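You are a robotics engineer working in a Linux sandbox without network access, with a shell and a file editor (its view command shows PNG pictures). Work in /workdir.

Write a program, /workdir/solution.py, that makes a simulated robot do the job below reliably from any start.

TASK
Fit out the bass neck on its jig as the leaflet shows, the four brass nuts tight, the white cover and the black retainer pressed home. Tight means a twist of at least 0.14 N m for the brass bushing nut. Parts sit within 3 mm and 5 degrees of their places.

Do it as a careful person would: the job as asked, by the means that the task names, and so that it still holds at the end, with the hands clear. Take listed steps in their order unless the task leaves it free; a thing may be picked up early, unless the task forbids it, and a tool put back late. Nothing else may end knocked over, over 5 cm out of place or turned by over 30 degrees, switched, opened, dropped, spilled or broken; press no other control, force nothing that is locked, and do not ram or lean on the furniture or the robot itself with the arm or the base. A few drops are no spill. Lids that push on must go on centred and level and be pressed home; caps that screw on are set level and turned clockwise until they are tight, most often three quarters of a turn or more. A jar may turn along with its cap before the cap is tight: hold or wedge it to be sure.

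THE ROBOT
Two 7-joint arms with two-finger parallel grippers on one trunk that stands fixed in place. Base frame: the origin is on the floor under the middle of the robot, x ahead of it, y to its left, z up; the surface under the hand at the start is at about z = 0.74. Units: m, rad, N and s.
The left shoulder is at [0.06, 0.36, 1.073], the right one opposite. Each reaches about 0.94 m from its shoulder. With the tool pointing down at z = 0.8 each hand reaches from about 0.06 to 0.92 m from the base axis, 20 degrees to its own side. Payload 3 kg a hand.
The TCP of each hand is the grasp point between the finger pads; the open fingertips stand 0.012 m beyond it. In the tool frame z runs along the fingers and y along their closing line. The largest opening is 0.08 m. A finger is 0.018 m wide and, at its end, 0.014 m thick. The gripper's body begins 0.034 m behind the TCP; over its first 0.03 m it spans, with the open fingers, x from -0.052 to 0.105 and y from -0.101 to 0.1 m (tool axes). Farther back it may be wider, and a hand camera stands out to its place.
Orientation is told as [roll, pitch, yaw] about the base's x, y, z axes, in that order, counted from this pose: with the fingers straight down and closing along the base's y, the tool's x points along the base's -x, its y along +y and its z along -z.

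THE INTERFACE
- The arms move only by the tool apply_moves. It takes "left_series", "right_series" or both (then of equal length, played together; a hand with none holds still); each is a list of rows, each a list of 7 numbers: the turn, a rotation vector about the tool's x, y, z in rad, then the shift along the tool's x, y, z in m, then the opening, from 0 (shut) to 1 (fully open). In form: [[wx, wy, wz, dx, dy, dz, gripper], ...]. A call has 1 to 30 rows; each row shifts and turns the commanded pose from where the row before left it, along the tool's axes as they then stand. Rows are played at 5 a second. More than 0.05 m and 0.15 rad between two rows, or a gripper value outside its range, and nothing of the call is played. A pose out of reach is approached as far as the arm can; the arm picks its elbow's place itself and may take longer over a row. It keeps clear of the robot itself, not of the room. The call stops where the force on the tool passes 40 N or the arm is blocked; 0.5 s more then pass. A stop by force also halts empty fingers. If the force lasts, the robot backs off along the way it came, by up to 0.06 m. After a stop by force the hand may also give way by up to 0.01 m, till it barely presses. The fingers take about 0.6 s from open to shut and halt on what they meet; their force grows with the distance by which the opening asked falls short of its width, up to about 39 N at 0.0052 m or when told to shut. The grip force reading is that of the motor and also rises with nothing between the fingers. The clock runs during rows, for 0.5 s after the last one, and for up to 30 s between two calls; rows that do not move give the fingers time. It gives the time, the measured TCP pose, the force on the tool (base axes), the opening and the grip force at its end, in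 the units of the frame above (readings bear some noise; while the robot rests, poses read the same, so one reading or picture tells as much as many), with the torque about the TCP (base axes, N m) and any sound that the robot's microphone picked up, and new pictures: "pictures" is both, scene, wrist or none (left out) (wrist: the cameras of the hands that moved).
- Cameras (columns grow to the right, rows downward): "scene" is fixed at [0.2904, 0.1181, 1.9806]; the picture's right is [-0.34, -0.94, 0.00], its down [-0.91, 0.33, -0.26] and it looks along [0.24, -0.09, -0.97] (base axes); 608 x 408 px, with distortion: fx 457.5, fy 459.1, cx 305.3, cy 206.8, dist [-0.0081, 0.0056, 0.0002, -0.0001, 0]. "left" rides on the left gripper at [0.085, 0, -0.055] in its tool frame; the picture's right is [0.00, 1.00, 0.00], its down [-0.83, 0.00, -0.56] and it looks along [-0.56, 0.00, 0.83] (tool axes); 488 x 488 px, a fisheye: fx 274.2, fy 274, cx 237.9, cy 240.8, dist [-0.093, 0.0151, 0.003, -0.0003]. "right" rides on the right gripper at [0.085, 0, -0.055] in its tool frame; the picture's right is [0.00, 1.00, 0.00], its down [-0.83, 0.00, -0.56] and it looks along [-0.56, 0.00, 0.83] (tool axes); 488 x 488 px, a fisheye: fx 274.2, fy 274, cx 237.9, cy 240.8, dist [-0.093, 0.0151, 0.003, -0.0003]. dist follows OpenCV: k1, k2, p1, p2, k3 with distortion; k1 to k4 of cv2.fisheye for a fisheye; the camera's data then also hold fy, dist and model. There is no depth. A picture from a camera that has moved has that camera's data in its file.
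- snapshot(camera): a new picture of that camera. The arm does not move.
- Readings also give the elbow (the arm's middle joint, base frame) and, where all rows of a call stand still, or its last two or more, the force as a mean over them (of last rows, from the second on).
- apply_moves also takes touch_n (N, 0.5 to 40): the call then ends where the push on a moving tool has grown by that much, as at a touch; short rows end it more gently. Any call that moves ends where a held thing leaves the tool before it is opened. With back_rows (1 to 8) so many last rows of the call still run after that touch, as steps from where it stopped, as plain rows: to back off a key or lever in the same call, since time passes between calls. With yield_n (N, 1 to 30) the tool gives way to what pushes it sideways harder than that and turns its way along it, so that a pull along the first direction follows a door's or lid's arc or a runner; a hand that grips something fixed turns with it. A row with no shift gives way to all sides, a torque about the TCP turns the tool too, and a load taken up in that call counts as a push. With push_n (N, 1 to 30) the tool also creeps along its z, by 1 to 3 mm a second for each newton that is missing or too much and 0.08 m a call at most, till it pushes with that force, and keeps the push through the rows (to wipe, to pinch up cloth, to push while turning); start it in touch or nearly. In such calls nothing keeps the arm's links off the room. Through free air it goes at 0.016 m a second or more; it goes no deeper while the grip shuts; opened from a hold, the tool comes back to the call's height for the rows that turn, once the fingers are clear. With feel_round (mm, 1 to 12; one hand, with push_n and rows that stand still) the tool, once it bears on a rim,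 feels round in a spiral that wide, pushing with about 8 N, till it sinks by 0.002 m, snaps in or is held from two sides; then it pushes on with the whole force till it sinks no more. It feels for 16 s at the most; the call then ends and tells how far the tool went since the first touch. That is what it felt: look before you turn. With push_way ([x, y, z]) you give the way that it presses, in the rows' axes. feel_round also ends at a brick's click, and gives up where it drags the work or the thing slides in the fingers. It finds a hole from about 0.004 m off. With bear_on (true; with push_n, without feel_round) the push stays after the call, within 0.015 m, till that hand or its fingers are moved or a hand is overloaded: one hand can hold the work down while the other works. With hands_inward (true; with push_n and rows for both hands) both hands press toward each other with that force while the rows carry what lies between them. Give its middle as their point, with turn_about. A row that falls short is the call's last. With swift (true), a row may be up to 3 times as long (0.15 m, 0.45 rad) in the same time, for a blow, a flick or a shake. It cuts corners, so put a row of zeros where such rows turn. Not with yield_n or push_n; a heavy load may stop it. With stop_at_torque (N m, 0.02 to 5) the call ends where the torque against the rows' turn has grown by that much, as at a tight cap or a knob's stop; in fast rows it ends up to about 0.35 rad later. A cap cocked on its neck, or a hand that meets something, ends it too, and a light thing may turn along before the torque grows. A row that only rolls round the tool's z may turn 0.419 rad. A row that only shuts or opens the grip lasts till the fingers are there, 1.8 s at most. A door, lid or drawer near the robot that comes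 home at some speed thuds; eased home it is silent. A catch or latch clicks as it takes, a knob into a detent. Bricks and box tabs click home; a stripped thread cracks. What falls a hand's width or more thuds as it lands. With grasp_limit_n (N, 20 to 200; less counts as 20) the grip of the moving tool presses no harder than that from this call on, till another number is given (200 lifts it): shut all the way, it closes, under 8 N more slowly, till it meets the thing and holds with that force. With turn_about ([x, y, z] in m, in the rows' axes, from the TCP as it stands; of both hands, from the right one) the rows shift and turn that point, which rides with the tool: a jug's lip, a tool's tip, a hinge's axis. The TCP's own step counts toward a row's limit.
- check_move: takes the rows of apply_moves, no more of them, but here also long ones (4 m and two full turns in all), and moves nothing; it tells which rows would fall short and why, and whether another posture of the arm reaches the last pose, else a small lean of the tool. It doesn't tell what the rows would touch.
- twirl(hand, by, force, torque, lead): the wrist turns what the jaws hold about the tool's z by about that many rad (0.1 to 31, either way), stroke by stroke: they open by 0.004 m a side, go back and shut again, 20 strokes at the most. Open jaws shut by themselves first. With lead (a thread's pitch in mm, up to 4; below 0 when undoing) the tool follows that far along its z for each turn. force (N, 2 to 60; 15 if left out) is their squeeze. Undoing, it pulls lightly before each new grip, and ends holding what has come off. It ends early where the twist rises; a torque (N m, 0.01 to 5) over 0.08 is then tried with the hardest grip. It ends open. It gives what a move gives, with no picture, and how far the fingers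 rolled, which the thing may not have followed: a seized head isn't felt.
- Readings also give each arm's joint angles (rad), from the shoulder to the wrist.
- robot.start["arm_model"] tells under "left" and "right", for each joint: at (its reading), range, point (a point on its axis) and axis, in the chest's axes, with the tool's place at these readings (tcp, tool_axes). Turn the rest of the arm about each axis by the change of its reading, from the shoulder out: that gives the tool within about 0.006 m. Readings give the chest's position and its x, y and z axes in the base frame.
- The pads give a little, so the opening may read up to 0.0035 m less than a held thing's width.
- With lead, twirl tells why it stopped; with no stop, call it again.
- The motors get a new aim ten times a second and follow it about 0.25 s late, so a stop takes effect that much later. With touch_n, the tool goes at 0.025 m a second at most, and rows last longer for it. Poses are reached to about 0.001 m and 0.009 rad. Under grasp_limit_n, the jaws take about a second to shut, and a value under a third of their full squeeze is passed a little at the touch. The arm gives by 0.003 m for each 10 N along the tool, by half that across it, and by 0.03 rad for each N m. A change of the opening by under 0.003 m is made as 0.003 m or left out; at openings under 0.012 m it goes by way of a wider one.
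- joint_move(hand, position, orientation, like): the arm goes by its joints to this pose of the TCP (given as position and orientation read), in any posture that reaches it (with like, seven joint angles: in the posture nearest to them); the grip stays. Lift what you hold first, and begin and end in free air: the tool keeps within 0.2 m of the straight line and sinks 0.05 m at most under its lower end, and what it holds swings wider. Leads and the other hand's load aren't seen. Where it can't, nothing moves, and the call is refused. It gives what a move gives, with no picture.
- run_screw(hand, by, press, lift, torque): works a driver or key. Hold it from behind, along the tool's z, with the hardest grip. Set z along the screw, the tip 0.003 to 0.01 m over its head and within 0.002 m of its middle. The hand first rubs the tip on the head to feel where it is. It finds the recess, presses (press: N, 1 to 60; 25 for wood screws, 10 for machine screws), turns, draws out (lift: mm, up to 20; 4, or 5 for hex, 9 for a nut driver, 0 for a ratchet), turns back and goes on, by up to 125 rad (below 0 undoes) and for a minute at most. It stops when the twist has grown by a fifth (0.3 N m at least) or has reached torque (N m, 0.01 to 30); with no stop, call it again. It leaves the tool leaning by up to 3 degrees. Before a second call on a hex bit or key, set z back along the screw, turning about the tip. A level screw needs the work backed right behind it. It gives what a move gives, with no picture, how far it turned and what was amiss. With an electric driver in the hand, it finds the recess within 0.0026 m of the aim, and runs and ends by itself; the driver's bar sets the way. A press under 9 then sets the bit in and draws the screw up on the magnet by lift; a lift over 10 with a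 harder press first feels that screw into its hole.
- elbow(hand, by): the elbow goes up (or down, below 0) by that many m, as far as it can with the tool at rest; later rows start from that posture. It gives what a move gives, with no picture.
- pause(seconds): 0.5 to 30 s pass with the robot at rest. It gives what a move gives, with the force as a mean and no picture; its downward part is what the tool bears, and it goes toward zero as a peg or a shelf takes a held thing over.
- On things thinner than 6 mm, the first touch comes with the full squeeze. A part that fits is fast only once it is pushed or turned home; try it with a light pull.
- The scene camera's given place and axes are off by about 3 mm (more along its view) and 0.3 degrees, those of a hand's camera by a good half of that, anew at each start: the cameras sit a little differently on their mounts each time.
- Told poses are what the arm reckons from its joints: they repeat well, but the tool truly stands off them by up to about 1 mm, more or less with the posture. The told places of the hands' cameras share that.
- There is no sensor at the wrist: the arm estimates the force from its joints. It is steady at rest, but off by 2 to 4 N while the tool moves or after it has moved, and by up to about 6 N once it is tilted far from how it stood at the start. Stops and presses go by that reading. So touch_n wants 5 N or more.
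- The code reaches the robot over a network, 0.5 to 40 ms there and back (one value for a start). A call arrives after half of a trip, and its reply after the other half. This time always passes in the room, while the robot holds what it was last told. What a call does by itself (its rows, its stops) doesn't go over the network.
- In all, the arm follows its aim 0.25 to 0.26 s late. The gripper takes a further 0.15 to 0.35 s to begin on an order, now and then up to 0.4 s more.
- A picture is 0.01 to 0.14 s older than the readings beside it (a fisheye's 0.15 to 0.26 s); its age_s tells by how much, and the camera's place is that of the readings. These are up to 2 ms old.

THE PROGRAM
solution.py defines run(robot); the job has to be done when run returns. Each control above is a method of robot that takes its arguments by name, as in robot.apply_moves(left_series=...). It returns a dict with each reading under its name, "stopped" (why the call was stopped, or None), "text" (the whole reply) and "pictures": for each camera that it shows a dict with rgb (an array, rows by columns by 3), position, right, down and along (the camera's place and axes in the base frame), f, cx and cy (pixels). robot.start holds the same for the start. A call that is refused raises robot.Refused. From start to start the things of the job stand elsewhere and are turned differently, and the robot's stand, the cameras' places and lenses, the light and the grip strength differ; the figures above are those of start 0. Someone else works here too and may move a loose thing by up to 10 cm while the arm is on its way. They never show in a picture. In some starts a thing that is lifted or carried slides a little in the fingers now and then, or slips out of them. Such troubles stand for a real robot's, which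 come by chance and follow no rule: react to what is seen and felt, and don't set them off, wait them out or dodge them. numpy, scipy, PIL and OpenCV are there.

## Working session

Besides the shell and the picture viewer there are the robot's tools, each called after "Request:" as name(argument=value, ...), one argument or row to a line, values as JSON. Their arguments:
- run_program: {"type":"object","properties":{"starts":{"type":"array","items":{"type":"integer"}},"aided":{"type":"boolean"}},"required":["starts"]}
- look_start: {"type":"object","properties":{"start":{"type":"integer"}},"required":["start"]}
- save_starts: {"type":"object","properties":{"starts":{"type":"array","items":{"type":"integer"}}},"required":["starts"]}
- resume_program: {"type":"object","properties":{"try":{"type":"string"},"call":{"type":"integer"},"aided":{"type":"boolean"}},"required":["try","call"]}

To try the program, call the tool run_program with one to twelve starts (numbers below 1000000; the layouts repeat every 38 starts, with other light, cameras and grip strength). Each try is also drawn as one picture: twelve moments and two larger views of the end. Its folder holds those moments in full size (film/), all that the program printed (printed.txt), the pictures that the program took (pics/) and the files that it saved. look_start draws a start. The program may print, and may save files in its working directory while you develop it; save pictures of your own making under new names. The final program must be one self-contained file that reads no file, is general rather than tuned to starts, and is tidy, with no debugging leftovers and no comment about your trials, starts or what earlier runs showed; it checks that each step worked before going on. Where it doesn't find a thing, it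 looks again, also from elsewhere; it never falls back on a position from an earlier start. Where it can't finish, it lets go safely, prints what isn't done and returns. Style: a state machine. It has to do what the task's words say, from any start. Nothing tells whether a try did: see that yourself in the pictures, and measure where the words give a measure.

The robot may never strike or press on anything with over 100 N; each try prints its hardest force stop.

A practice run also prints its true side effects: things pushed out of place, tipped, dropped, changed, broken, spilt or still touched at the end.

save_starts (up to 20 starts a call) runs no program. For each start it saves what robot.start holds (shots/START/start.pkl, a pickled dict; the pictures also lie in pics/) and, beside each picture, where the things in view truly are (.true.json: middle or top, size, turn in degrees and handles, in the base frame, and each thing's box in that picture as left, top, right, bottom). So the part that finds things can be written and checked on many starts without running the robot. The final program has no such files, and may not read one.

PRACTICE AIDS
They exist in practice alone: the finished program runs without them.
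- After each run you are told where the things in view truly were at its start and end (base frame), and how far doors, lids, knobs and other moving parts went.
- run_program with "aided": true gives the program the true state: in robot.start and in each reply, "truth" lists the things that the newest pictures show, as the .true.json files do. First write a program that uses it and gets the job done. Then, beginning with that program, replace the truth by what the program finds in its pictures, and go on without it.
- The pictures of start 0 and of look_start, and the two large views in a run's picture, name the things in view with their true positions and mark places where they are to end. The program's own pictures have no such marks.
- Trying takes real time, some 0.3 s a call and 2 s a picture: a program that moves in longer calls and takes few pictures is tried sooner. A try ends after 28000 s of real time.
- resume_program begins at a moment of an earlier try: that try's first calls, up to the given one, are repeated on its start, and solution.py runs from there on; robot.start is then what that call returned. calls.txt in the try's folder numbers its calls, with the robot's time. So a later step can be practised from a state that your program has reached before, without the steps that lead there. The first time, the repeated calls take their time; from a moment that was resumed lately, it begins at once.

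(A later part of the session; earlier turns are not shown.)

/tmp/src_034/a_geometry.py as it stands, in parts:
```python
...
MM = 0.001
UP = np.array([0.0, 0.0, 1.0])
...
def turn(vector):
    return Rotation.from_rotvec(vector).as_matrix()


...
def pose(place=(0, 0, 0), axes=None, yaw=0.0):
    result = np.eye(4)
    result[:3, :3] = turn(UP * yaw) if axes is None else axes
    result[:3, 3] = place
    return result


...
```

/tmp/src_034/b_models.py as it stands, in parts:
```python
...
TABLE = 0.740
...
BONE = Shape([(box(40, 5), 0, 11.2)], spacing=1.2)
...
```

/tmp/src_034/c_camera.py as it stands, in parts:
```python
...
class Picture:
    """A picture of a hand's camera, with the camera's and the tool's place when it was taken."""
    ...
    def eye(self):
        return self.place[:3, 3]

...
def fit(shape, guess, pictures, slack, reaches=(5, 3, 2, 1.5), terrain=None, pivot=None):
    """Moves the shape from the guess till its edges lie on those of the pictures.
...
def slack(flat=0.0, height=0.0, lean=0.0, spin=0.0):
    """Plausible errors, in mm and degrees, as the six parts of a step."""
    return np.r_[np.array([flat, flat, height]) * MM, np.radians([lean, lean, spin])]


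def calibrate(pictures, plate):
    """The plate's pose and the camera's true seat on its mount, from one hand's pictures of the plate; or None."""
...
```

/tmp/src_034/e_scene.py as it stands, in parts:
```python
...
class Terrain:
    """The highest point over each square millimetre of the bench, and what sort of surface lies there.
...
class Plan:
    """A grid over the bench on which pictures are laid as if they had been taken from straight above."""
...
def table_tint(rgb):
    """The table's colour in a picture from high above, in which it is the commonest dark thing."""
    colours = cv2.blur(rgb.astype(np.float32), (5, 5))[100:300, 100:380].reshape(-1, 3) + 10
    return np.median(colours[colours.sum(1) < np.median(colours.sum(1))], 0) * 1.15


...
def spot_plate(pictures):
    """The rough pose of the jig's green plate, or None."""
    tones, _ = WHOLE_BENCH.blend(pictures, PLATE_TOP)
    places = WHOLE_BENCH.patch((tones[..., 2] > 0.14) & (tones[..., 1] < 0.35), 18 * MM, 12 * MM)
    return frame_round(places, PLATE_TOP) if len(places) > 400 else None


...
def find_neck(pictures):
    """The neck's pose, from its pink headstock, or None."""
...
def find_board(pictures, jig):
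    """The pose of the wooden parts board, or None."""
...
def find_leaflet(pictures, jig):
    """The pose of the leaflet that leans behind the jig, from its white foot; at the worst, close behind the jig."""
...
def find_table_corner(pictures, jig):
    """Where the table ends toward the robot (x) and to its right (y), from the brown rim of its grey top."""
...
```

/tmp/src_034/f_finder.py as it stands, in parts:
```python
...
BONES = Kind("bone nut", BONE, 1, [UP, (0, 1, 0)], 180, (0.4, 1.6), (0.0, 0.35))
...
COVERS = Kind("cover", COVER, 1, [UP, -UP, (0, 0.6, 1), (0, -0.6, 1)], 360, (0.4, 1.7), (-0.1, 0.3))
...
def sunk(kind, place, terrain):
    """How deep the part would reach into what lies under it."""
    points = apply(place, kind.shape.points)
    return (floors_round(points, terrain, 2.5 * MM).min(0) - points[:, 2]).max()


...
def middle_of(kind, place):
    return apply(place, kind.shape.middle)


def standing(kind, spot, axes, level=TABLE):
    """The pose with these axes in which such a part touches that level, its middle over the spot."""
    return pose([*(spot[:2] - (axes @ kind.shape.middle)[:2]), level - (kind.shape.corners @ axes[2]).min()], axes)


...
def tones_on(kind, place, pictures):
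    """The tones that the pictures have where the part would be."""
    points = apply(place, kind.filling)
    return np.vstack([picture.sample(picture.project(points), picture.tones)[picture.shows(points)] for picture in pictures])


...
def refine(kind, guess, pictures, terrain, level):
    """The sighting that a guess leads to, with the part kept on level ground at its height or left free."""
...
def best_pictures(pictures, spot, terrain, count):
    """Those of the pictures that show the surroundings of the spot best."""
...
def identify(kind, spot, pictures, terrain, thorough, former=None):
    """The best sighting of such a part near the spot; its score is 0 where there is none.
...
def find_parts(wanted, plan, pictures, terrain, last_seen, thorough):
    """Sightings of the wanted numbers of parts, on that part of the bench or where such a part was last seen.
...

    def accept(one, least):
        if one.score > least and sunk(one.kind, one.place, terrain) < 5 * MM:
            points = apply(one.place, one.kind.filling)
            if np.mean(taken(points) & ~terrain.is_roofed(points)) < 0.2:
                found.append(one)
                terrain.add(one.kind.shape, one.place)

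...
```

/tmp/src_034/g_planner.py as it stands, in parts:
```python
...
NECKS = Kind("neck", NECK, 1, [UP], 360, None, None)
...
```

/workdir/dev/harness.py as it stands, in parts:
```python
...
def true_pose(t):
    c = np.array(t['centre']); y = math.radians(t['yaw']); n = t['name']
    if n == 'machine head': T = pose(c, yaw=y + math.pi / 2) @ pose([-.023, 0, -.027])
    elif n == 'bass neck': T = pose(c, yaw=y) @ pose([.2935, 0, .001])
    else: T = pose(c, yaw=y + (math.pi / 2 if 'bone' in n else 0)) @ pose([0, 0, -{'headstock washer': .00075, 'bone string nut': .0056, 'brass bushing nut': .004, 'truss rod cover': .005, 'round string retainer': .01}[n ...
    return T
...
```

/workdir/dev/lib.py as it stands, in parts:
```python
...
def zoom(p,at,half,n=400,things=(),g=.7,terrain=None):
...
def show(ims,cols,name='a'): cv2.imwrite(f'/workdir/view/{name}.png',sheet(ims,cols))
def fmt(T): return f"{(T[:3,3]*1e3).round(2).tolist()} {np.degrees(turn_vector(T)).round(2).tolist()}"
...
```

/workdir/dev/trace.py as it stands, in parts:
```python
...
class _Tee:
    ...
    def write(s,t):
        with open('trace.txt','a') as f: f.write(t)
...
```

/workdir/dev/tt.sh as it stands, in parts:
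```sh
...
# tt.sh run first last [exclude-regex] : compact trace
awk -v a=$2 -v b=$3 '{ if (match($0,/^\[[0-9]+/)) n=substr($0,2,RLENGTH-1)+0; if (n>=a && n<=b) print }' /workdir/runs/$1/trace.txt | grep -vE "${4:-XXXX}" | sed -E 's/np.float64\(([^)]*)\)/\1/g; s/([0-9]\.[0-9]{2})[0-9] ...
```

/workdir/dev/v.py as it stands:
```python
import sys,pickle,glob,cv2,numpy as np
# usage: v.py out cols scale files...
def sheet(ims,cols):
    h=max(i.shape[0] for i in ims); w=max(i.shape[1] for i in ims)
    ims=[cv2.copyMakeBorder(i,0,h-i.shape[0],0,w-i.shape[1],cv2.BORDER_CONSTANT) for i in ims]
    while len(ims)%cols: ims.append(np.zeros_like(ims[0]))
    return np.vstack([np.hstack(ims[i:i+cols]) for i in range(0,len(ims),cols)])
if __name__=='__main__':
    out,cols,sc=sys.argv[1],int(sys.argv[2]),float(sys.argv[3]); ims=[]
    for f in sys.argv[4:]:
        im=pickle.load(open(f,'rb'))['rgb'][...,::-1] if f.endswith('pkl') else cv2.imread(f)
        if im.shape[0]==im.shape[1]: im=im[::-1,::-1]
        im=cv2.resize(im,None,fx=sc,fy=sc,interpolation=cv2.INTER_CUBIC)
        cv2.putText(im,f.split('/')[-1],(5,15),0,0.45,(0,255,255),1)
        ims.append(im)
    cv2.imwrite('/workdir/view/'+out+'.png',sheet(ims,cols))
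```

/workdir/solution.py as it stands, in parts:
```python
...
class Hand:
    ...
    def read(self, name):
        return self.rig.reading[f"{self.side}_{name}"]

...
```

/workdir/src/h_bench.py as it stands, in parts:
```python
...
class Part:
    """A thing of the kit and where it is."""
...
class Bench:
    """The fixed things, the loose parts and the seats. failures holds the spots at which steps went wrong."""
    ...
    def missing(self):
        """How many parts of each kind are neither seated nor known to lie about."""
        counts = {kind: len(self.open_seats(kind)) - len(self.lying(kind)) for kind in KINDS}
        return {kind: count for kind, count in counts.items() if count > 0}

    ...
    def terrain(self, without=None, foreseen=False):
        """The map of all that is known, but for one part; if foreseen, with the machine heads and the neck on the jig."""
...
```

```bash
cd /workdir; sed -n 1,75p src/c_camera.py; grep -n -A12 "^def tones\|^def table_tint" src/*.py | head -40; sed -n 1,60p dev/lib.py | cut -c1-200
```

```text
# ---------------------------------------------------------------- pictures

CAMERA_SEAT = pose([0.085, 0, -0.055],
                   np.c_[[0, 1, 0], unit(np.array([-0.125, 0, -0.085])), unit(np.array([-0.085, 0, 0.125]))])
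WIDE_OPEN = 80 * MM


def finger_boxes(width):
    """The pads and the upper fingers as (low, high) corners in the tool's frame."""
    half = width / 2 / MM
    one = np.array([((-9, half, -8), (9, half + 14, 12)), ((-10, half + 5, -16), (10, half + 20, -8)),
                    ((-10.5, half + 8, -34), (10.5, half + 27, -16))])
    return np.vstack([one, np.sort(one * [1, -1, 1], 1)]) * MM


# The palm, the box on its back, the camera and the wrist.
BODY_BOXES = np.array([((-19, -102, -105), (19, 102, -34)), ((-52, -17, -81), (-19, 17, -45)),
                       ((72, -14, -85), (107, 14, -50)), ((-48, -48, -210), (48, 48, -100))]) * MM


class Picture:
    """A picture of a hand's camera, with the camera's and the tool's place when it was taken."""

    def __init__(self, shot, width, mount, offset, tint):
        self.rgb, self.tint = shot["rgb"].astype(np.float32), tint
        self.focal, self.centre = np.array([shot["f"], shot["fy"]]), np.array([shot["cx"], shot["cy"]])
        self.bend = np.array(shot["dist"], float)
        axes = Rotation.from_matrix(np.c_[shot["right"], shot["down"], shot["along"]]).as_matrix()
        self.told = pose(shot["position"] + offset, axes)
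        self.place, self.tool, self.width = self.told @ mount, self.told @ inverse(CAMERA_SEAT), width

    @property
    def eye(self):
        return self.place[:3, 3]

    def tones(self):
        """Lightness, warmth and greenness of each pixel, as logarithms, with the table's grey at zero."""
        levels = np.log((cv2.GaussianBlur(self.rgb, (0, 0), 0.7) + 10) / self.tint).astype(np.float32)
        return cv2.transform(levels, np.array([[1 / 3, 1 / 3, 1 / 3], [1, 0, -1], [-0.5, 1, -0.5]]))

    def edge_maps(self):
        """For eight directions of the normal, how clear an edge lies near each pixel (0 to 255)."""
        smooth = cv2.GaussianBlur(self.rgb, (0, 0), 0.8)
        across, down = (cv2.Sobel(smooth, cv2.CV_32F, k, 1 - k) / 8 for k in (1, 0))
        uu, vv, uv = (across ** 2).sum(2), (down ** 2).sum(2), (across * down).sum(2)
        angle, power = 0.5 * np.arctan2(2 * uv, uu - vv), np.hypot(uu - vv, 2 * uv)
        clear = power / (power + (2 + 0.04 * smooth.mean(2)) ** 2)
        clear *= power / (cv2.dilate(power, np.ones((3, 3), np.uint8)) + 1e-6)
        maps = [cv2.dilate(clear * np.cos(angle - k * math.pi / 8) ** 6, np.ones((3, 3), np.uint8)) for k in range(8)]
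        return np.array([cv2.convertScaleAbs(cv2.GaussianBlur(one, (0, 0), 0.9), alpha=255) for one in maps])

    def from_tool(self):
        """The same picture with all places given in the tool's frame."""
        other = copy.copy(self)
        other.place, other.tool = inverse(self.tool) @ self.place, np.eye(4)
        return other

    def project(self, points):
        local = (points - self.eye) @ self.place[:3, :3]
        radius = np.hypot(local[..., 0], local[..., 1]) + 1e-12
        angle = np.arctan2(radius, local[..., 2])
        bent = angle * np.polyval(np.r_[self.bend[::-1], 1], np.minimum(angle, 1.3) ** 2)
        return local[..., :2] * (bent / radius)[..., None] * self.focal + self.centre

    def sample(self, pixels, image=None, how=cv2.INTER_LINEAR):
        pixels = np.asarray(pixels, np.float32)
        count = pixels.size // 2
        table = np.resize(pixels, (-(-count // 1024), 1024, 2))
        image = self.rgb if image is None else image
        values = cv2.remap(image, table, None, how, borderMode=cv2.BORDER_REPLICATE)
        return values.reshape((-1,) + image.shape[2:])[:count].reshape(pixels.shape[:-1] + image.shape[2:])
src/e_scene.py:103:def table_tint(rgb):
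src/e_scene.py-104-    """The table's colour in a picture from high above, in which it is the commonest dark thing."""
src/e_scene.py-105-    colours = cv2.blur(rgb.astype(np.float32), (5, 5))[100:300, 100:380].reshape(-1, 3) + 10
src/e_scene.py-106-    return np.median(colours[colours.sum(1) < np.median(colours.sum(1))], 0) * 1.15
src/e_scene.py-107-
src/e_scene.py-108-
src/e_scene.py-109-def frame_round(places, height):
src/e_scene.py-110-    """The pose of the least rectangle round the places, with x along its length and to the robot's right."""
src/e_scene.py-111-    middle, (length, width), angle = cv2.minAreaRect((places / MM).astype(np.float32))
src/e_scene.py-112-    yaw = math.radians(angle if length > width else angle + 90)
src/e_scene.py-113-    return pose([middle[0] * MM, middle[1] * MM, height], yaw=wrap(yaw + math.pi / 2, math.pi) - math.pi / 2)
src/e_scene.py-114-
src/e_scene.py-115-
--
src/f_finder.py:222:def tones_on(kind, place, pictures):
src/f_finder.py-223-    """The tones that the pictures have where the part would be."""
src/f_finder.py-224-    points = apply(place, kind.filling)
src/f_finder.py-225-    return np.vstack([picture.sample(picture.project(points), picture.tones)[picture.shows(points)] for picture in pictures])
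src/f_finder.py-226-
src/f_finder.py-227-
src/f_finder.py:228:def tones_fit(kind, place, pictures):
src/f_finder.py-229-    """Whether the part's own tones show at that place. No part is pink like the headstock or green like the plate."""
src/f_finder.py-230-    tones = tones_on(kind, place, pictures)
src/f_finder.py-231-    if len(tones) < 10:
src/f_finder.py-232-        return False
src/f_finder.py-233-    (dim, bright), (_, warmth, greenness) = np.percentile(tones[:, 0], (40, 85)), np.median(tones, 0)
src/f_finder.py-234-    if not -0.08 < greenness < (0.25 if kind is NUTS else 0.075):
src/f_finder.py-235-        return False
src/f_finder.py-236-    return bright > kind.lightness[0] and dim < kind.lightness[1] and kind.warmth[0] < warmth < kind.warmth[1]
src/f_finder.py-237-
src/f_finder.py-238-
src/f_finder.py-239-def groove_depth(place, pictures):
src/f_finder.py-240-    """How much darker the places of the bone nut's grooves are than the rest of that face; middling if it is hidden."""
"""loads the src parts into one namespace for offline work"""
import sys,glob,pickle,os
sys.path.insert(0,'/workdir/dev')
for _f in sorted(glob.glob('/workdir/src/*.py')): exec(compile(open(_f).read(),_f,'exec'))
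from v import sheet
def ori2R(o): return Rotation.from_euler('xyz',o).as_matrix()@FINGERS_DOWN
def P(f,mount=None):
    import re
    d=pickle.load(open(f,'rb'))
    if 'told' in d:
        p=Picture.__new__(Picture); p.__dict__.update(d); p.rgb=p.rgb.astype(np.float32)
        p.tool=p.told@inverse(CAMERA_SEAT)
        if mount is not None: p.place=p.told@mount
    else:
        p=Picture(d,0.08,np.eye(4) if mount is None else mount,np.zeros(3),None); p.truth=d.get('truth')
    p.name=f
    return p
def PP(g,mount=None): return [P(f,mount) for f in sorted(glob.glob('/workdir/runs/'+g))]
def gam(im,g=0.6): return (255*(np.clip(im,0,255)/255.)**g).astype(np.uint8)
def zoom(p,at,half,n=400,things=(),g=.7,terrain=None):
    at=np.array(at,float); a=at-p.eye; d=np.linalg.norm(a); a/=d
    r=-p.place[:3,0]; r=unit(r-a*(r@a)); dn=np.cross(a,r)
    t=(np.arange(n)+.5)/n*2-1; X,Y=np.meshgrid(t*half,t*half)
    im=gam(p.sample(p.project(at+X[...,None]*r+Y[...,None]*dn),how=cv2.INTER_CUBIC)[...,::-1],g).copy()
    for S,T in things:
        idx,_,_=visible_edges(S,T,p,terrain); Q=apply(T,S.points[idx])-p.eye; Q=Q/(Q@a)[:,None]*d
        for q in Q: cv2.circle(im,(int((q@r/half+1)/2*n),int((q@dn/half+1)/2*n)),1,(0,0,255),-1)
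    return im
def ortho(p,T,half,res=0.00025,grid=0.01,g=0.7):
    hx,hy=(half,half) if np.isscalar(half) else half
    a=np.arange(-hx,hx,res)+res/2; b=np.arange(hy,-hy,-res)-res/2; A,B=np.meshgrid(a,b)
    im=gam(p.sample(p.project(apply(T,np.stack([A,B,0*A],-1))),how=cv2.INTER_CUBIC)[...,::-1],g).copy()
    if grid:
        for x in np.arange(-int(hx/grid),int(hx/grid)+1)*grid:
            for y in np.arange(-int(hy/grid),int(hy/grid)+1)*grid:
                cv2.circle(im,(int(round((x+hx)/res-.5)),int(round((hy-y)/res-.5))),3 if abs(x)+abs(y)<1e-9 else 1,(0,255,255),-1)
    return im
def show(ims,cols,name='a'): cv2.imwrite(f'/workdir/view/{name}.png',sheet(ims,cols))
def fmt(T): return f"{(T[:3,3]*1e3).round(2).tolist()} {np.degrees(turn_vector(T)).round(2).tolist()}"
def fitpar(make,par,Ts,views,free,dof=slack(3,3,0,3),reaches=(3,2,1.5,1.5),terrain=None):
    """shape parameters + one pose per group of views"""
    par=dict(par); Ts=list(Ts); use=np.nonzero(dof>0)[0]
    for reach in reaches:
        S=make(par); D=[]
        for k in free:
            p2=dict(par); p2[k]+=1e-4; D.append((make(p2).points-S.points)/1e-4)
        A=[];b=[];w=[]
        for gi,(T,vs) in enumerate(zip(Ts,views)):
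            for v in vs:
                idx,px,n=visible_edges(S,T,v,terrain)
                if not len(idx): continue
                off,cl=nearest_edges(v,px,n,reach); pts=apply(T,S.points[idx])
                pull=np.stack([((v.project(pts+1e-5*a)-px)*n).sum(1)/1e-5 for a in np.eye(3)],1)
                J=np.zeros((len(idx),len(free)+len(use)*len(Ts)))
                for j,d in enumerate(D): J[:,j]=((d[idx]@T[:3,:3].T)*pull).sum(1)
                J[:,len(free)+gi*len(use):][:,:len(use)]=np.c_[pull,np.cross(pts-T[:3,3],pull)][:,use]*dof[use]
                A.append(J);b.append(off);w.append(cl)
        A,b,w=map(np.concatenate,(A,b,w)); x=np.zeros(A.shape[1])
        for wd in (reach,.5*reach,.3*reach,.3*reach,.3*reach):
            W=w/(1+((b-A@x)/wd)**2); x=np.linalg.solve(A.T@(W[:,None]*A)+np.eye(len(x))*2,A.T@(W*b))
```

```bash
cd /workdir/dev; cat > q33.py <<'E'
from lib import *
import json,re
def load(run,name,tint):
    j=json.load(open(f'/workdir/runs/{run}/pics/{name}.json')); j['rgb']=cv2.imread(f'/workdir/runs/{run}/pics/{name}.png')[...,::-1].copy(); j['position']=np.array(j['position'])
    return Picture(j,0.08,np.eye(4),np.zeros(3),tint if tint is not None else table_tint(j['rgb']))
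def names(run,side='right'): return sorted([f.split('/')[-1][:-5] for f in glob.glob(f'/workdir/runs/{run}/pics/*_{side}.json')],key=lambda n:int(n.split('_')[0]))
def first(run):
    ns=names(run); return ns[1:], load(run,ns[1],None).tint
if __name__=='__main__':
    run='034_start205'; ns,tint=first(run); print(ns[:20],tint)
    T=Terrain()
    for group in ([707,709,712],[715,717],[858,860,862],[883,885,887]):
        ps=[load(run,f'{n}_right',tint) for n in group]
        for ax in (turn(UP*math.radians(-178)),turn(UP*math.radians(-178))@turn([math.pi/2,0,0])):
            for spot in ([0.517,-0.313],):
                g=standing(BONES,np.array(spot),ax)
                pl=fit(BONE,g,ps,slack(2.5,.1,0,6),(8,5,3,2,2),T).place
                t=tones_on(BONES,pl,ps); print(group,fmt(pl),np.percentile(t[:,0],(40,85)).round(2),np.median(t,0).round(3),round(refine(BONES,g,ps,T,True).score,2))
        s=identify(BONES,np.array([0.517,-0.313,0.745]),ps,T,True); print('   identify',s.score, s.place is not None and fmt(s.place))
E
python3 q33.py
```

```text
['002_right', '021_right', '024_right', '027_right', '030_right', '032_right', '035_right', '037_right', '040_right', '042_right', '045_right', '047_right', '051_right', '054_right', '057_right', '059_right', '064_right', '066_right', '069_right', '072_right'] [52.302    51.151997 51.519997]
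[707, 709, 712] [517.71, -312.57, 740.01] [0.0, -0.0, -177.03] [-0.13  0.75] [-0.059  0.051  0.013] 0.34
[707, 709, 712] [517.9, -318.39, 742.53] [0.62, -127.0, -127.0] [-0.13  0.68] [-0.062  0.046  0.015] 0.34
   identify 0.5400514916788816 [517.43, -312.24, 735.55] [-0.6, 0.01, -88.86]
[715, 717] [516.68, -313.25, 739.98] [-0.0, -0.0, -177.1] [-0.21  0.73] [-0.162  0.058  0.016] 0.35
[715, 717] [516.84, -318.1, 742.51] [3.18, -125.81, -125.81] [-0.2   0.78] [-0.147  0.055  0.018] 0.34
   identify 0.5811219121281423 [517.28, -312.17, 736.17] [-1.11, -1.25, 91.73]
[858, 860, 862] [517.25, -312.79, 739.99] [0.0, 0.0, -178.29] [-0.33  0.5 ] [-0.288  0.064  0.02 ] 0.34
[858, 860, 862] [517.16, -318.49, 742.5] [2.68, -126.05, -126.05] [-0.34  0.44] [-0.286  0.068  0.021] 0.36
   identify 0.6713997779193172 [516.73, -312.07, 736.63] [-0.03, 0.73, -88.18]
[883, 885, 887] [517.11, -312.48, 740.02] [0.0, 0.0, -176.54] [-0.26  0.71] [-0.221  0.052  0.014] 0.34
[883, 885, 887] [517.42, -318.65, 742.51] [1.64, -126.53, -126.53] [-0.26  0.6 ] [-0.219  0.051  0.013] 0.33
   identify 0.6119878496585583 [517.25, -312.13, 736.43] [1.12, -0.95, -88.24]
```

```bash
cd /workdir/dev; cat > q34.py <<'E'
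from q33 import *
def setup(run):
    ns,tint=first(run); ov=load(run,ns[0],tint); rough=spot_plate([ov])
    ps=[load(run,n,tint) for n in ns[1:6]]; jig,mount=calibrate(ps,rough)
    def L(n):
        p=load(run,n if isinstance(n,str) else f'{n}_right',tint); p.place=p.told@mount; return p
    wide=[L(ns[0])]+[L(n) for n in ns[6:12]]
    b=Bench(jig,find_leaflet(wide,jig)); b.corner=find_table_corner(wide,jig); pics=[L(n) for n in ns[1:6]]+wide[1:]
    b.board=find_board(pics,jig); b.neck=Part(NECKS,find_neck(wide[:1]+pics))
    return b,L,pics,ns
if __name__=='__main__':
    b,L,pics,ns=setup('034_start205'); T=b.terrain(); print(fmt(b.jig),fmt(b.leaflet),fmt(b.board))
    ims=[]
    for group in ([707,709,712],[715,717],[858,860,862],[883,885,887],[int(n.split('_')[0]) for n in ns[6:12]]):
        ps=[L(f'{n:03d}_right') for n in group]
        s=identify(BONES,np.array([0.517,-0.313,0.745]),ps,T,True); print(group,'identify',round(s.score,2), s.place is not None and fmt(s.place))
        g=standing(BONES,np.array([0.517,-0.313]),turn(UP*math.radians(-88)))
        vs=best_pictures(ps,g[:3,3],T,4); r=refine(BONES,g,vs,T,True); t=tones_on(BONES,r.place,vs)
        print('     refine',round(r.score,2),fmt(r.place),np.percentile(t[:,0],(40,85)).round(2),np.median(t,0).round(3))
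        ims+=[zoom(p,middle_of(BONES,r.place),0.03,300,[(BONE,r.place)]) for p in vs[:2]]
    show(ims,5)
E
python3 q34.py
```

```text
[615.0, 73.49, 775.5] [-0.0, -0.0, -90.15] [804.45, -181.0, 740.0] [0.0, 0.0, -86.51] [630.16, -154.14, 748.0] [-0.0, 0.0, -90.0]
[707, 709, 712] identify 0.75 [517.09, -312.1, 739.87] [-0.0, -0.0, 91.43]
     refine 0.75 [517.09, -312.1, 739.87] [-0.0, -0.0, -88.57] [0.82 1.31] [0.871 0.199 0.041]
[715, 717] identify 0.72 [516.95, -312.08, 739.87] [-0.0, -0.0, 91.64]
     refine 0.72 [516.95, -312.08, 739.86] [0.0, -0.0, -88.34] [0.83 1.01] [0.924 0.219 0.048]
[858, 860, 862] identify 0.78 [516.84, -312.0, 739.81] [-0.0, -0.0, 91.71]
     refine 0.78 [516.84, -312.0, 739.81] [-0.0, 0.0, -88.29] [0.81 1.  ] [0.878 0.225 0.047]
[883, 885, 887] identify 0.78 [517.0, -312.0, 739.93] [-0.0, -0.0, 91.71]
     refine 0.78 [517.0, -312.0, 739.93] [0.0, -0.0, -88.29] [0.84 1.04] [0.912 0.216 0.047]
[35, 37, 40, 42, 45, 47] identify 0.82 [516.89, -312.14, 739.94] [-0.0, -0.0, 91.49]
     refine 0.82 [516.89, -312.14, 739.94] [0.0, 0.0, -88.5] [0.53 0.9 ] [0.654 0.2   0.042]
```

View /workdir/view/a.png

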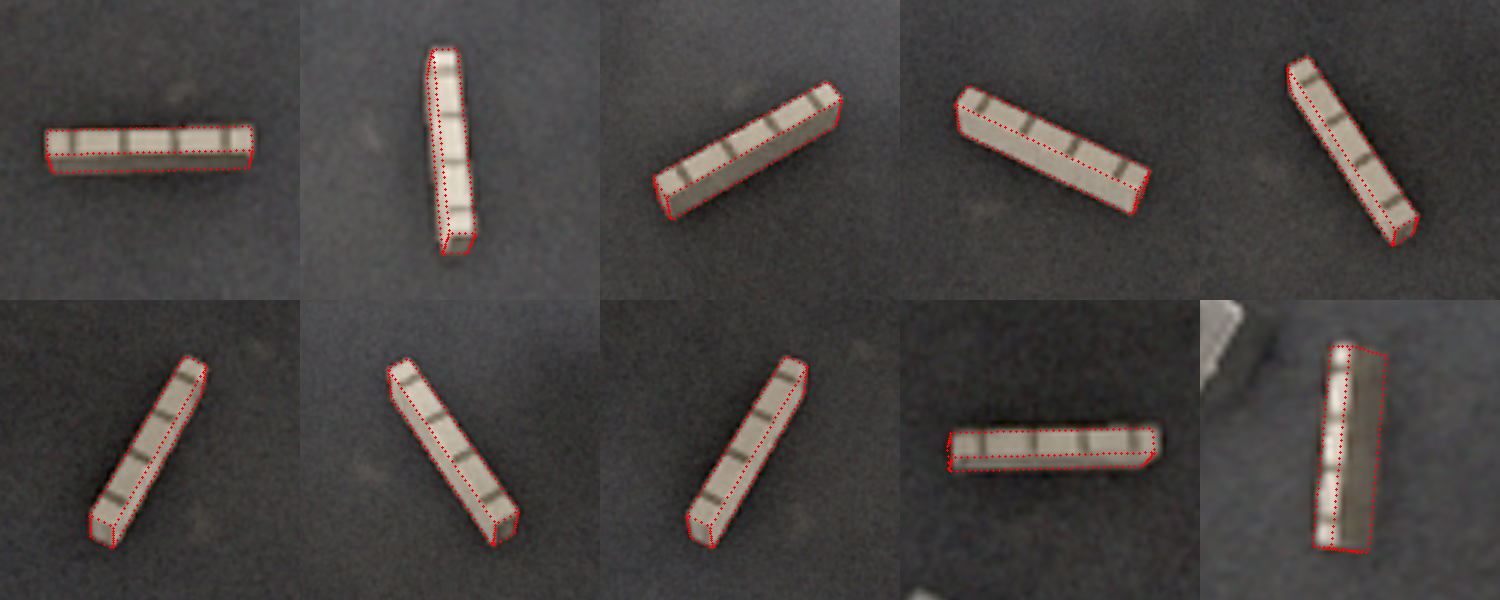

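```bash
cd /workdir/dev; cat > q35.py <<'E'
from q34 import *
import time
b,L,pics,ns=setup('034_start205'); T=b.terrain()
plan=Plan(b.corner + 8 * MM, b.jig[:2, 3] + [0.33, 0.25], 1.5 * MM)
t=time.time(); found=find_parts(b.missing(),plan,pics,T,b.last_seen,0); print(round(time.time()-t))
for s in found: print(s.kind.name,round(s.score,2),middle_of(s.kind,s.place).round(3),fmt(s.place))
for n in ns[12:30]:
    p=L(n); a=p.place[:3,2]; print(n,(p.eye+a*(0.745-p.eye[2])/a[2]).round(3))
for g in ([715,717],[858,860,862],[719,721,723],[879,881]):
    ps=[L(n) for n in g]
    for spot in ([0.517,-0.313,0.745],[0.677,-0.21,0.753]):
        for k in (COVERS,BONES):
            s=identify(k,np.array(spot),ps,T,True); print(g,spot,k.name,round(s.score,2),s.place is not None and fmt(s.place))
E
python3 q35.py; sed -n 1,98p ../src/h_bench.py | sed -n 30,98p
```

```text
33
machine head 0.65 [ 0.491 -0.114  0.767] [476.61, -95.95, 739.88] [-0.0, 0.0, -51.93]
machine head 0.67 [ 0.427 -0.029  0.767] [446.72, -40.71, 739.89] [-0.0, -0.0, 150.05]
machine head 0.65 [ 0.441 -0.211  0.767] [432.6, -189.43, 739.87] [-0.0, 0.0, -69.79]
machine head 0.69 [ 0.458 -0.308  0.767] [469.99, -287.95, 739.87] [-0.0, 0.0, -120.73]
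cover 0.54 [ 0.521 -0.312  0.745] [521.1, -312.0, 740.0] [-0.0, -0.0, 101.94]
bone nut 0.42 [ 0.736 -0.003  0.743] [735.49, 2.34, 742.55] [89.99, 1.25, 1.25]
brass nut 0.77 [ 0.51  -0.016  0.744] [509.96, -16.15, 740.0] [-0.0, -0.0, 24.71]
brass nut 0.73 [ 0.565 -0.358  0.744] [565.3, -358.35, 739.97] [-0.0, -0.0, 16.46]
brass nut 0.74 [ 0.785 -0.211  0.744] [784.91, -210.68, 740.07] [-0.0, -0.0, -4.55]
brass nut 0.48 [0.651 0.012 0.767] [650.73, 7.98, 766.98] [-68.82, -69.58, -68.82]
washer 0.72 [ 0.575 -0.076  0.757] [574.9, -76.21, 755.97] [-0.0, 0.0, -0.18]
washer 0.7 [ 0.575 -0.128  0.757] [574.67, -128.24, 755.99] [-0.0, -0.0, 0.04]
washer 0.71 [ 0.575 -0.232  0.757] [575.28, -232.47, 755.98] [-0.0, -0.0, -0.06]
washer 0.69 [ 0.575 -0.181  0.757] [575.29, -180.67, 755.93] [-0.0, -0.0, 0.0]
retainer 0.63 [0.707 0.158 0.75 ] [707.27, 157.74, 740.0] [-0.0, -0.0, 0.11]
051_right [ 0.52  -0.31   0.745]
054_right [ 0.523 -0.313  0.745]
057_right [ 0.735 -0.003  0.745]
059_right [ 0.737 -0.004  0.745]
064_right [ 0.736 -0.003  0.745]
066_right [0.637 0.013 0.745]
069_right [0.658 0.024 0.745]
072_right [ 0.422 -0.021  0.745]
074_right [ 0.424 -0.024  0.745]
078_right [ 0.421 -0.024  0.745]
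081_right [ 0.412 -0.023  0.745]
083_right [ 0.427 -0.014  0.745]
085_right [ 0.431 -0.028  0.745]
088_right [ 0.5   -0.12   0.745]
090_right [ 0.497 -0.117  0.745]
092_right [ 0.497 -0.118  0.745]
095_right [ 0.478 -0.096  0.745]
101_right [0.653 0.055 0.745]
[715, 717] [0.517, -0.313, 0.745] cover 0.38 [514.12, -311.98, 739.98] [-0.0, -0.0, 81.8]
[715, 717] [0.517, -0.313, 0.745] bone nut 0.72 [516.95, -312.08, 739.87] [-0.0, -0.0, 91.64]
[715, 717] [0.677, -0.21, 0.753] cover 0.0 False
[715, 717] [0.677, -0.21, 0.753] bone nut 0.0 False
[858, 860, 862] [0.517, -0.313, 0.745] cover 0.44 [516.45, -312.18, 740.66] [22.68, 26.84, 96.91]
[858, 860, 862] [0.517, -0.313, 0.745] bone nut 0.78 [516.84, -312.0, 739.81] [-0.0, -0.0, 91.71]
[858, 860, 862] [0.677, -0.21, 0.753] cover 0.63 [676.97, -213.49, 748.75] [-29.0, 13.34, -48.15]
[858, 860, 862] [0.677, -0.21, 0.753] bone nut 0.6 [676.39, -210.84, 757.99] [63.78, 112.97, 59.98]
[719, 721, 723] [0.517, -0.313, 0.745] cover 0.65 [515.56, -313.24, 740.77] [24.74, -23.42, -84.57]
[719, 721, 723] [0.517, -0.313, 0.745] bone nut 0.81 [517.15, -311.3, 740.03] [-0.0, -0.0, 91.35]
[719, 721, 723] [0.677, -0.21, 0.753] cover 0.56 [676.29, -211.14, 748.6] [16.25, 34.99, 126.33]
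[719, 721, 723] [0.677, -0.21, 0.753] bone nut 0.37 [673.45, -212.25, 759.11] [-107.46, 55.05, -41.13]
[879, 881] [0.517, -0.313, 0.745] cover 0.55 [516.33, -313.57, 740.74] [24.48, -23.88, -86.22]
[879, 881] [0.517, -0.313, 0.745] bone nut 0.81 [517.11, -311.16, 739.92] [-0.0, -0.0, 91.73]
[879, 881] [0.677, -0.21, 0.753] cover 0.5 [676.31, -211.14, 748.62] [16.33, 34.91, 126.04]
[879, 881] [0.677, -0.21, 0.753] bone nut 0.36 [681.91, -207.29, 754.18] [73.97, -43.94, -42.13]
    flip = pose(2 * kind.shape.middle, turn([math.pi, 0, 0]))
    return turns + [one @ flip for one in turns if kind in (WASHERS, NUTS)]


class Bench:
    """The fixed things, the loose parts and the seats. failures holds the spots at which steps went wrong."""

    def __init__(self, jig, leaflet):
        self.jig, self.leaflet, self.board, self.corner, self.neck = jig, leaflet, None, None, None
        self.loose, self.last_seen, self.failures, self.passed_over = [], {}, [], []
        self.seats = [Seat(HEADS, x, y, (POCKET_FLOOR - PLATE_TOP) / MM, math.copysign(math.pi / 2, y)) for x, y in POSTS]
        self.seats += [Seat(NECKS, 0, 0, (HEAD_TOP - PLATE_TOP) / MM)]
        self.seats += [Seat(kind, x, y, z) for kind, z in ((WASHERS, 0.5), (NUTS, 2)) for x, y in POSTS]
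        self.seats += [Seat(BONES, SLOT_X, 0, SLOT_FLOOR, math.pi / 2), Seat(RETAINERS, 0, 0, -8),
                       Seat(COVERS, COVER_X, 0, -6.7)]

    def place_of(self, seat):
        return (self.jig if seat.kind in (HEADS, NECKS) else self.neck.place) @ seat.local

    def goals(self, seat):
        """The poses at which a part may be let go at its seat."""
        place = shifted(self.place_of(seat), UP * SEATING[seat.kind].release * MM)
        return [place @ likeness for likeness in likenesses(seat.kind)]

    def open_seats(self, kind):
        return [seat for seat in self.seats if seat.kind is kind and not seat.part]

    def lying(self, kind):
        return [part for part in self.loose if part.kind is kind]

    def missing(self):
        """How many parts of each kind are neither seated nor known to lie about."""
        counts = {kind: len(self.open_seats(kind)) - len(self.lying(kind)) for kind in KINDS}
        return {kind: count for kind, count in counts.items() if count > 0}

    def sits_in(self, part, seat):
        """Whether the part lies as it should in the seat; a nut, or a part still to be pressed, may stand higher."""
        higher = {NUTS: 8.5, RETAINERS: 4.5, COVERS: 4.5}.get(part.kind, 2) * MM
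        for likeness in likenesses(part.kind):
            off = inverse(self.place_of(seat) @ likeness) @ part.place
            height = (part.middle - middle_of(part.kind, self.place_of(seat)))[2]
            if np.linalg.norm(off[:2, 3]) < 2.5 * MM and height < higher and tilt_of(off) < 0.14 and abs(yaw_of(off)) < 0.14:
                return True
        return False

    def enter(self, part):
        """Books a part that was seen, as seated or as loose."""
        seat = next((seat for seat in self.open_seats(part.kind) if self.sits_in(part, seat)), None)
        if seat:
            seat.part = part
        else:
            self.loose.append(part)

    def strike_off(self, part):
        """Forgets a loose part, all but the place where it was."""
        self.loose.remove(part)
        self.last_seen[part.kind] = part.place

    def unseat(self, seat):
        """Books the part in the seat as loose."""
        self.loose.append(seat.part)
        seat.part = None

    def shift_board(self, place):
        """Books a new place for the board and for the parts on it."""
        for part in self.loose:
            if (np.abs(apply(inverse(self.board), part.middle)) <= BOARD.corners.max(0))[:2].all():
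                part.place = place @ inverse(self.board) @ part.place
        self.board = place
```

```bash
cd /workdir/dev; ls ../shots | tr '\n' ' '; ls ../runs | cut -d_ -f1 | uniq -c | tail -12 | tr '\n' ' '; cat > q36.py <<'E'
from q34 import *
import sys,time
def truth(s):
    j=json.load(open(glob.glob(f'/workdir/shots/{s%38}/pics/*scene*.true.json')[0])); return j
runs={}
for r in sorted(os.listdir('/workdir/runs')):
    if r[:3]>='024' and len(glob.glob(f'/workdir/runs/{r}/pics/*_right.json'))>14: runs[int(r.split('start')[1])%38]=r
runs=sorted(runs.items())[int(sys.argv[1])::2]
for lay,run in runs:
    try:
        ns,tint=first(run); ov=load(run,ns[0],tint); rough=spot_plate([ov])
        ps=[load(run,n,tint) for n in ns[1:6]]; jig,mount=calibrate(ps,rough)
        pics=[load(run,n,tint) for n in ns[1:12]]
        for p in pics: p.place=p.told@mount
        b=Bench(jig,pose([2,0,TABLE])); b.board=find_board(pics,jig); T=b.terrain()
        things={}
        for f in glob.glob(f'/workdir/shots/{lay}/pics/*.true.json'):
            j=json.load(open(f)); j=j if isinstance(j,list) else j.get('things',j)
            for t in j: things[t['name']]=t.get('middle')
        out=[]
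        for name in ('truss rod cover','bone string nut'):
            if name in things:
                spot=np.array(things[name]); out.append((name[:4],round(spot[2],3),[round(float(identify(k,spot,pics,T,False).score),2) for k in (COVERS,BONES)]))
        print(lay,run,out,flush=True)
    except Exception as e: print(lay,run,'ERR',repr(e),flush=True)
E
head -c 500 $(ls ../shots/3/pics/*.true.json | head -1); echo; (timeout 200 python3 q36.py 0 > /tmp/o0 &  timeout 200 python3 q36.py 1 > /tmp/o1; wait); sort -n /tmp/o0 /tmp/o1 | sed 's/np.float64//g'
```

```text
0 1 10 11 12 13 14 15 16 17 18 19 2 20 21 22 23 24 25 26 27 28 29 3 30 31 32 33 34 35 36 37 38 39 4 5 6 7 8 9       4 023       4 024       8 025       4 026       8 027      12 028       8 029       1 030       8 031       7 032       4 033       8 034 {"time_s": 0.0, "things": [{"name": "machine head", "centre": [0.463, -0.238, 0.767], "size": [0.029, 0.07, 0.054], "yaw": 167.0, "tilt": 0, "foot_top_z": [0.74, 0.794], "box": [75, 127, 129, 167]}, {"name": "machine head", "centre": [0.666, -0.523, 0.767], "size": [0.029, 0.07, 0.054], "yaw": 160.0, "tilt": 0, "foot_top_z": [0.74, 0.794], "box": [9, 254, 34, 285]}, {"name": "machine head", "centre": [0.494, -0.368, 0.767], "size": [0.029, 0.07, 0.054], "yaw": -100.0, "tilt": 0, "foot_top_z": [0
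0 029_start76 ERR IndexError('too many indices for array: array is 0-dimensional, but 1 were indexed')
1 029_start77 ERR IndexError('too many indices for array: array is 0-dimensional, but 1 were indexed')
3 029_start79 ERR IndexError('too many indices for array: array is 0-dimensional, but 1 were indexed')
4 031_start118 ERR IndexError('too many indices for array: array is 0-dimensional, but 1 were indexed')
5 027_start5 ERR IndexError('too many indices for array: array is 0-dimensional, but 1 were indexed')
6 028_start6 ERR IndexError('too many indices for array: array is 0-dimensional, but 1 were indexed')
7 031_start121 ERR IndexError('too many indices for array: array is 0-dimensional, but 1 were indexed')
8 029_start84 ERR IndexError('too many indices for array: array is 0-dimensional, but 1 were indexed')
10 034_start200 ERR IndexError('too many indices for array: array is 0-dimensional, but 1 were indexed')
11 034_start201 ERR IndexError('too many indices for array: array is 0-dimensional, but 1 were indexed')
12 034_start202 ERR IndexError('too many indices for array: array is 0-dimensional, but 1 were indexed')
13 034_start203 ERR IndexError('too many indices for array: array is 0-dimensional, but 1 were indexed')
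14 034_start204 ERR IndexError('too many indices for array: array is 0-dimensional, but 1 were indexed')
15 034_start205 ERR IndexError('too many indices for array: array is 0-dimensional, but 1 were indexed')
16 034_start206 ERR IndexError('too many indices for array: array is 0-dimensional, but 1 were indexed')
17 025_start17 ERR IndexError('too many indices for array: array is 0-dimensional, but 1 were indexed')
18 031_start132 ERR IndexError('too many indices for array: array is 0-dimensional, but 1 were indexed')
20 024_start20 ERR IndexError('too many indices for array: array is 0-dimensional, but 1 were indexed')
21 026_start21 ERR IndexError('too many indices for array: array is 0-dimensional, but 1 were indexed')
22 027_start22 ERR IndexError('too many indices for array: array is 0-dimensional, but 1 were indexed')
23 028_start23 ERR IndexError('too many indices for array: array is 0-dimensional, but 1 were indexed')
24 031_start100 ERR IndexError('too many indices for array: array is 0-dimensional, but 1 were indexed')
25 031_start101 ERR IndexError('too many indices for array: array is 0-dimensional, but 1 were indexed')
26 027_start26 ERR IndexError('too many indices for array: array is 0-dimensional, but 1 were indexed')
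27 032_start27 ERR IndexError('too many indices for array: array is 0-dimensional, but 1 were indexed')
28 028_start28 ERR IndexError('too many indices for array: array is 0-dimensional, but 1 were indexed')
29 028_start29 ERR IndexError('too many indices for array: array is 0-dimensional, but 1 were indexed')
30 028_start30 ERR IndexError('too many indices for array: array is 0-dimensional, but 1 were indexed')
31 031_start107 ERR IndexError('too many indices for array: array is 0-dimensional, but 1 were indexed')
32 028_start32 ERR IndexError('too many indices for array: array is 0-dimensional, but 1 were indexed')
33 031_start109 ERR IndexError('too many indices for array: array is 0-dimensional, but 1 were indexed')
34 028_start34 ERR IndexError('too many indices for array: array is 0-dimensional, but 1 were indexed')
35 034_start225 ERR IndexError('too many indices for array: array is 0-dimensional, but 1 were indexed')
36 027_start36 ERR IndexError('too many indices for array: array is 0-dimensional, but 1 were indexed')
37 029_start75 ERR IndexError('too many indices for array: array is 0-dimensional, but 1 were indexed')
```

```bash
cd /workdir/dev; sed -i "s/t.get('middle')/t['centre']/" q36.py; (OMP_NUM_THREADS=1 OPENBLAS_NUM_THREADS=1 timeout 260 python3 q36.py 0 > /tmp/o0 &  OMP_NUM_THREADS=1 OPENBLAS_NUM_THREADS=1 timeout 260 python3 q36.py 1 > /tmp/o1; wait); sort -n /tmp/o0 /tmp/o1 | sed 's/np.float64//g'
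```

```text
0 029_start76 [('trus', (0.745), [0.76, 0.34]), ('bone', (0.75), [0.51, 0.74])]
1 029_start77 [('trus', (0.745), [0.69, 0.38]), ('bone', (0.746), [0.47, 0.65])]
3 029_start79 [('trus', (0.745), [0.72, 0.29]), ('bone', (0.746), [0.43, 0.69])]
4 031_start118 [('trus', (0.745), [0.76, 0.42]), ('bone', (0.746), [0.5, 0.83])]
5 027_start5 [('trus', (0.745), [0.8, 0.41]), ('bone', (0.754), [0.41, 0.8])]
6 028_start6 [('trus', (0.753), [0.77, 0.37]), ('bone', (0.754), [0.35, 0.71])]
7 031_start121 [('trus', (0.745), [0.78, 0.0]), ('bone', (0.746), [0.43, 0.71])]
8 029_start84 [('trus', (0.745), [0.78, 0.43]), ('bone', (0.746), [0.43, 0.79])]
10 034_start200 [('trus', (0.745), [0.69, 0.36]), ('bone', (0.746), [0.44, 0.78])]
11 034_start201 [('trus', (0.745), [0.74, 0.41]), ('bone', (0.746), [0.45, 0.85])]
12 034_start202 [('trus', (0.745), [0.74, 0.3]), ('bone', (0.746), [0.43, 0.79])]
13 034_start203 [('trus', (0.745), [0.79, 0.34]), ('bone', (0.754), [0.48, 0.77])]
14 034_start204 [('trus', (0.745), [0.69, 0.36]), ('bone', (0.746), [0.5, 0.75])]
15 034_start205 [('trus', (0.753), [0.54, 0.41]), ('bone', (0.746), [0.54, 0.82])]
16 034_start206 [('trus', (0.753), [0.77, 0.39]), ('bone', (0.746), [0.43, 0.81])]
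17 025_start17 [('trus', (0.745), [0.75, 0.33]), ('bone', (0.754), [0.48, 0.72])]
18 031_start132 [('trus', (0.745), [0.79, 0.35]), ('bone', (0.75), [0.43, 0.75])]
20 024_start20 [('trus', (0.745), [0.74, 0.33]), ('bone', (0.746), [0.41, 0.77])]
21 026_start21 [('trus', (0.745), [0.49, 0.3]), ('bone', (0.746), [0.45, 0.83])]
22 027_start22 [('trus', (0.745), [0.66, 0.36]), ('bone', (0.746), [0.36, 0.76])]
23 028_start23 [('trus', (0.745), [0.65, 0.38]), ('bone', (0.746), [0.34, 0.76])]
24 031_start100 [('trus', (0.745), [0.79, 0.38]), ('bone', (0.746), [0.42, 0.8])]
25 031_start101 [('trus', (0.745), [0.79, 0.42]), ('bone', (0.746), [0.47, 0.82])]
26 027_start26 [('trus', (0.753), [0.78, 0.0]), ('bone', (0.746), [0.44, 0.83])]
27 032_start27 [('trus', (0.749), [0.67, 0.42]), ('bone', (0.746), [0.45, 0.76])]
28 028_start28 [('trus', (0.753), [0.7, 0.32]), ('bone', (0.746), [0.41, 0.78])]
29 028_start29 [('trus', (0.745), [0.8, 0.37]), ('bone', (0.746), [0.44, 0.82])]
30 028_start30 [('trus', (0.745), [0.74, 0.41]), ('bone', (0.754), [0.44, 0.8])]
31 031_start107 [('trus', (0.745), [0.72, 0.41]), ('bone', (0.746), [0.45, 0.81])]
32 028_start32 [('trus', (0.753), [0.71, 0.4]), ('bone', (0.746), [0.46, 0.73])]
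33 031_start109 [('trus', (0.753), [0.76, 0.37]), ('bone', (0.746), [0.46, 0.78])]
34 028_start34 [('trus', (0.745), [0.69, 0.31]), ('bone', (0.754), [0.39, 0.75])]
35 034_start225 [('trus', (0.745), [0.69, 0.43]), ('bone', (0.746), [0.42, 0.75])]
36 027_start36 [('trus', (0.745), [0.76, 0.4]), ('bone', (0.746), [0.42, 0.78])]
37 029_start75 [('trus', (0.745), [0.73, 0.39]), ('bone', (0.746), [0.47, 0.74])]
```

```bash
cd /workdir; python3 - <<'E'
p='src/f_finder.py'; s=open(p).read()
old='''    def accept(one, least):
        if one.score > least and sunk(one.kind, one.place, terrain) < 5 * MM:
'''
new='''    def mistaken(one):
        """Whether what passes for the cover is rather the bone nut, which is as white and as long."""
        return (one.kind is COVERS and BONES in wanted
                and identify(BONES, middle_of(COVERS, one.place), pictures, terrain, False).score > one.score)

    def accept(one, least):
        if one.score > least and sunk(one.kind, one.place, terrain) < 5 * MM and not mistaken(one):
'''
assert old in s
open(p,'w').write(s.replace(old,new))
E
dev/build.sh; awk 'length>125 {print FILENAME": "FNR}' src/*.py; cd dev; sed -n 1,6p q35.py > q37.py; python3 q37.py; cp -r ../src /tmp/src_035; cp ../solution.py /tmp/solution_035.py
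```

```text
2630 solution.py
33
machine head 0.65 [ 0.491 -0.114  0.767] [476.61, -95.95, 739.88] [-0.0, 0.0, -51.93]
machine head 0.67 [ 0.427 -0.029  0.767] [446.72, -40.71, 739.89] [-0.0, -0.0, 150.05]
machine head 0.65 [ 0.441 -0.211  0.767] [432.6, -189.43, 739.87] [-0.0, 0.0, -69.79]
machine head 0.69 [ 0.458 -0.308  0.767] [469.99, -287.95, 739.87] [-0.0, 0.0, -120.73]
cover 0.54 [ 0.677 -0.209  0.753] [675.79, -210.16, 748.11] [8.93, 20.13, 127.08]
bone nut 0.82 [ 0.517 -0.312  0.746] [516.89, -312.14, 739.94] [-0.0, -0.0, 91.49]
brass nut 0.77 [ 0.51  -0.016  0.744] [509.96, -16.15, 740.0] [-0.0, -0.0, 24.71]
brass nut 0.76 [ 0.746 -0.003  0.744] [746.05, -3.48, 739.94] [-0.0, -0.0, 55.05]
brass nut 0.73 [ 0.565 -0.358  0.744] [565.3, -358.35, 739.97] [-0.0, -0.0, 16.46]
brass nut 0.74 [ 0.785 -0.211  0.744] [784.91, -210.68, 740.07] [-0.0, -0.0, -4.55]
washer 0.72 [ 0.575 -0.076  0.757] [574.9, -76.21, 755.97] [-0.0, 0.0, -0.18]
washer 0.7 [ 0.575 -0.128  0.757] [574.67, -128.24, 755.99] [-0.0, -0.0, 0.04]
washer 0.71 [ 0.575 -0.232  0.757] [575.28, -232.47, 755.98] [-0.0, -0.0, -0.06]
washer 0.69 [ 0.575 -0.181  0.757] [575.29, -180.67, 755.93] [-0.0, -0.0, 0.0]
retainer 0.63 [0.707 0.158 0.75 ] [707.27, 157.74, 740.0] [-0.0, -0.0, 0.11]
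```

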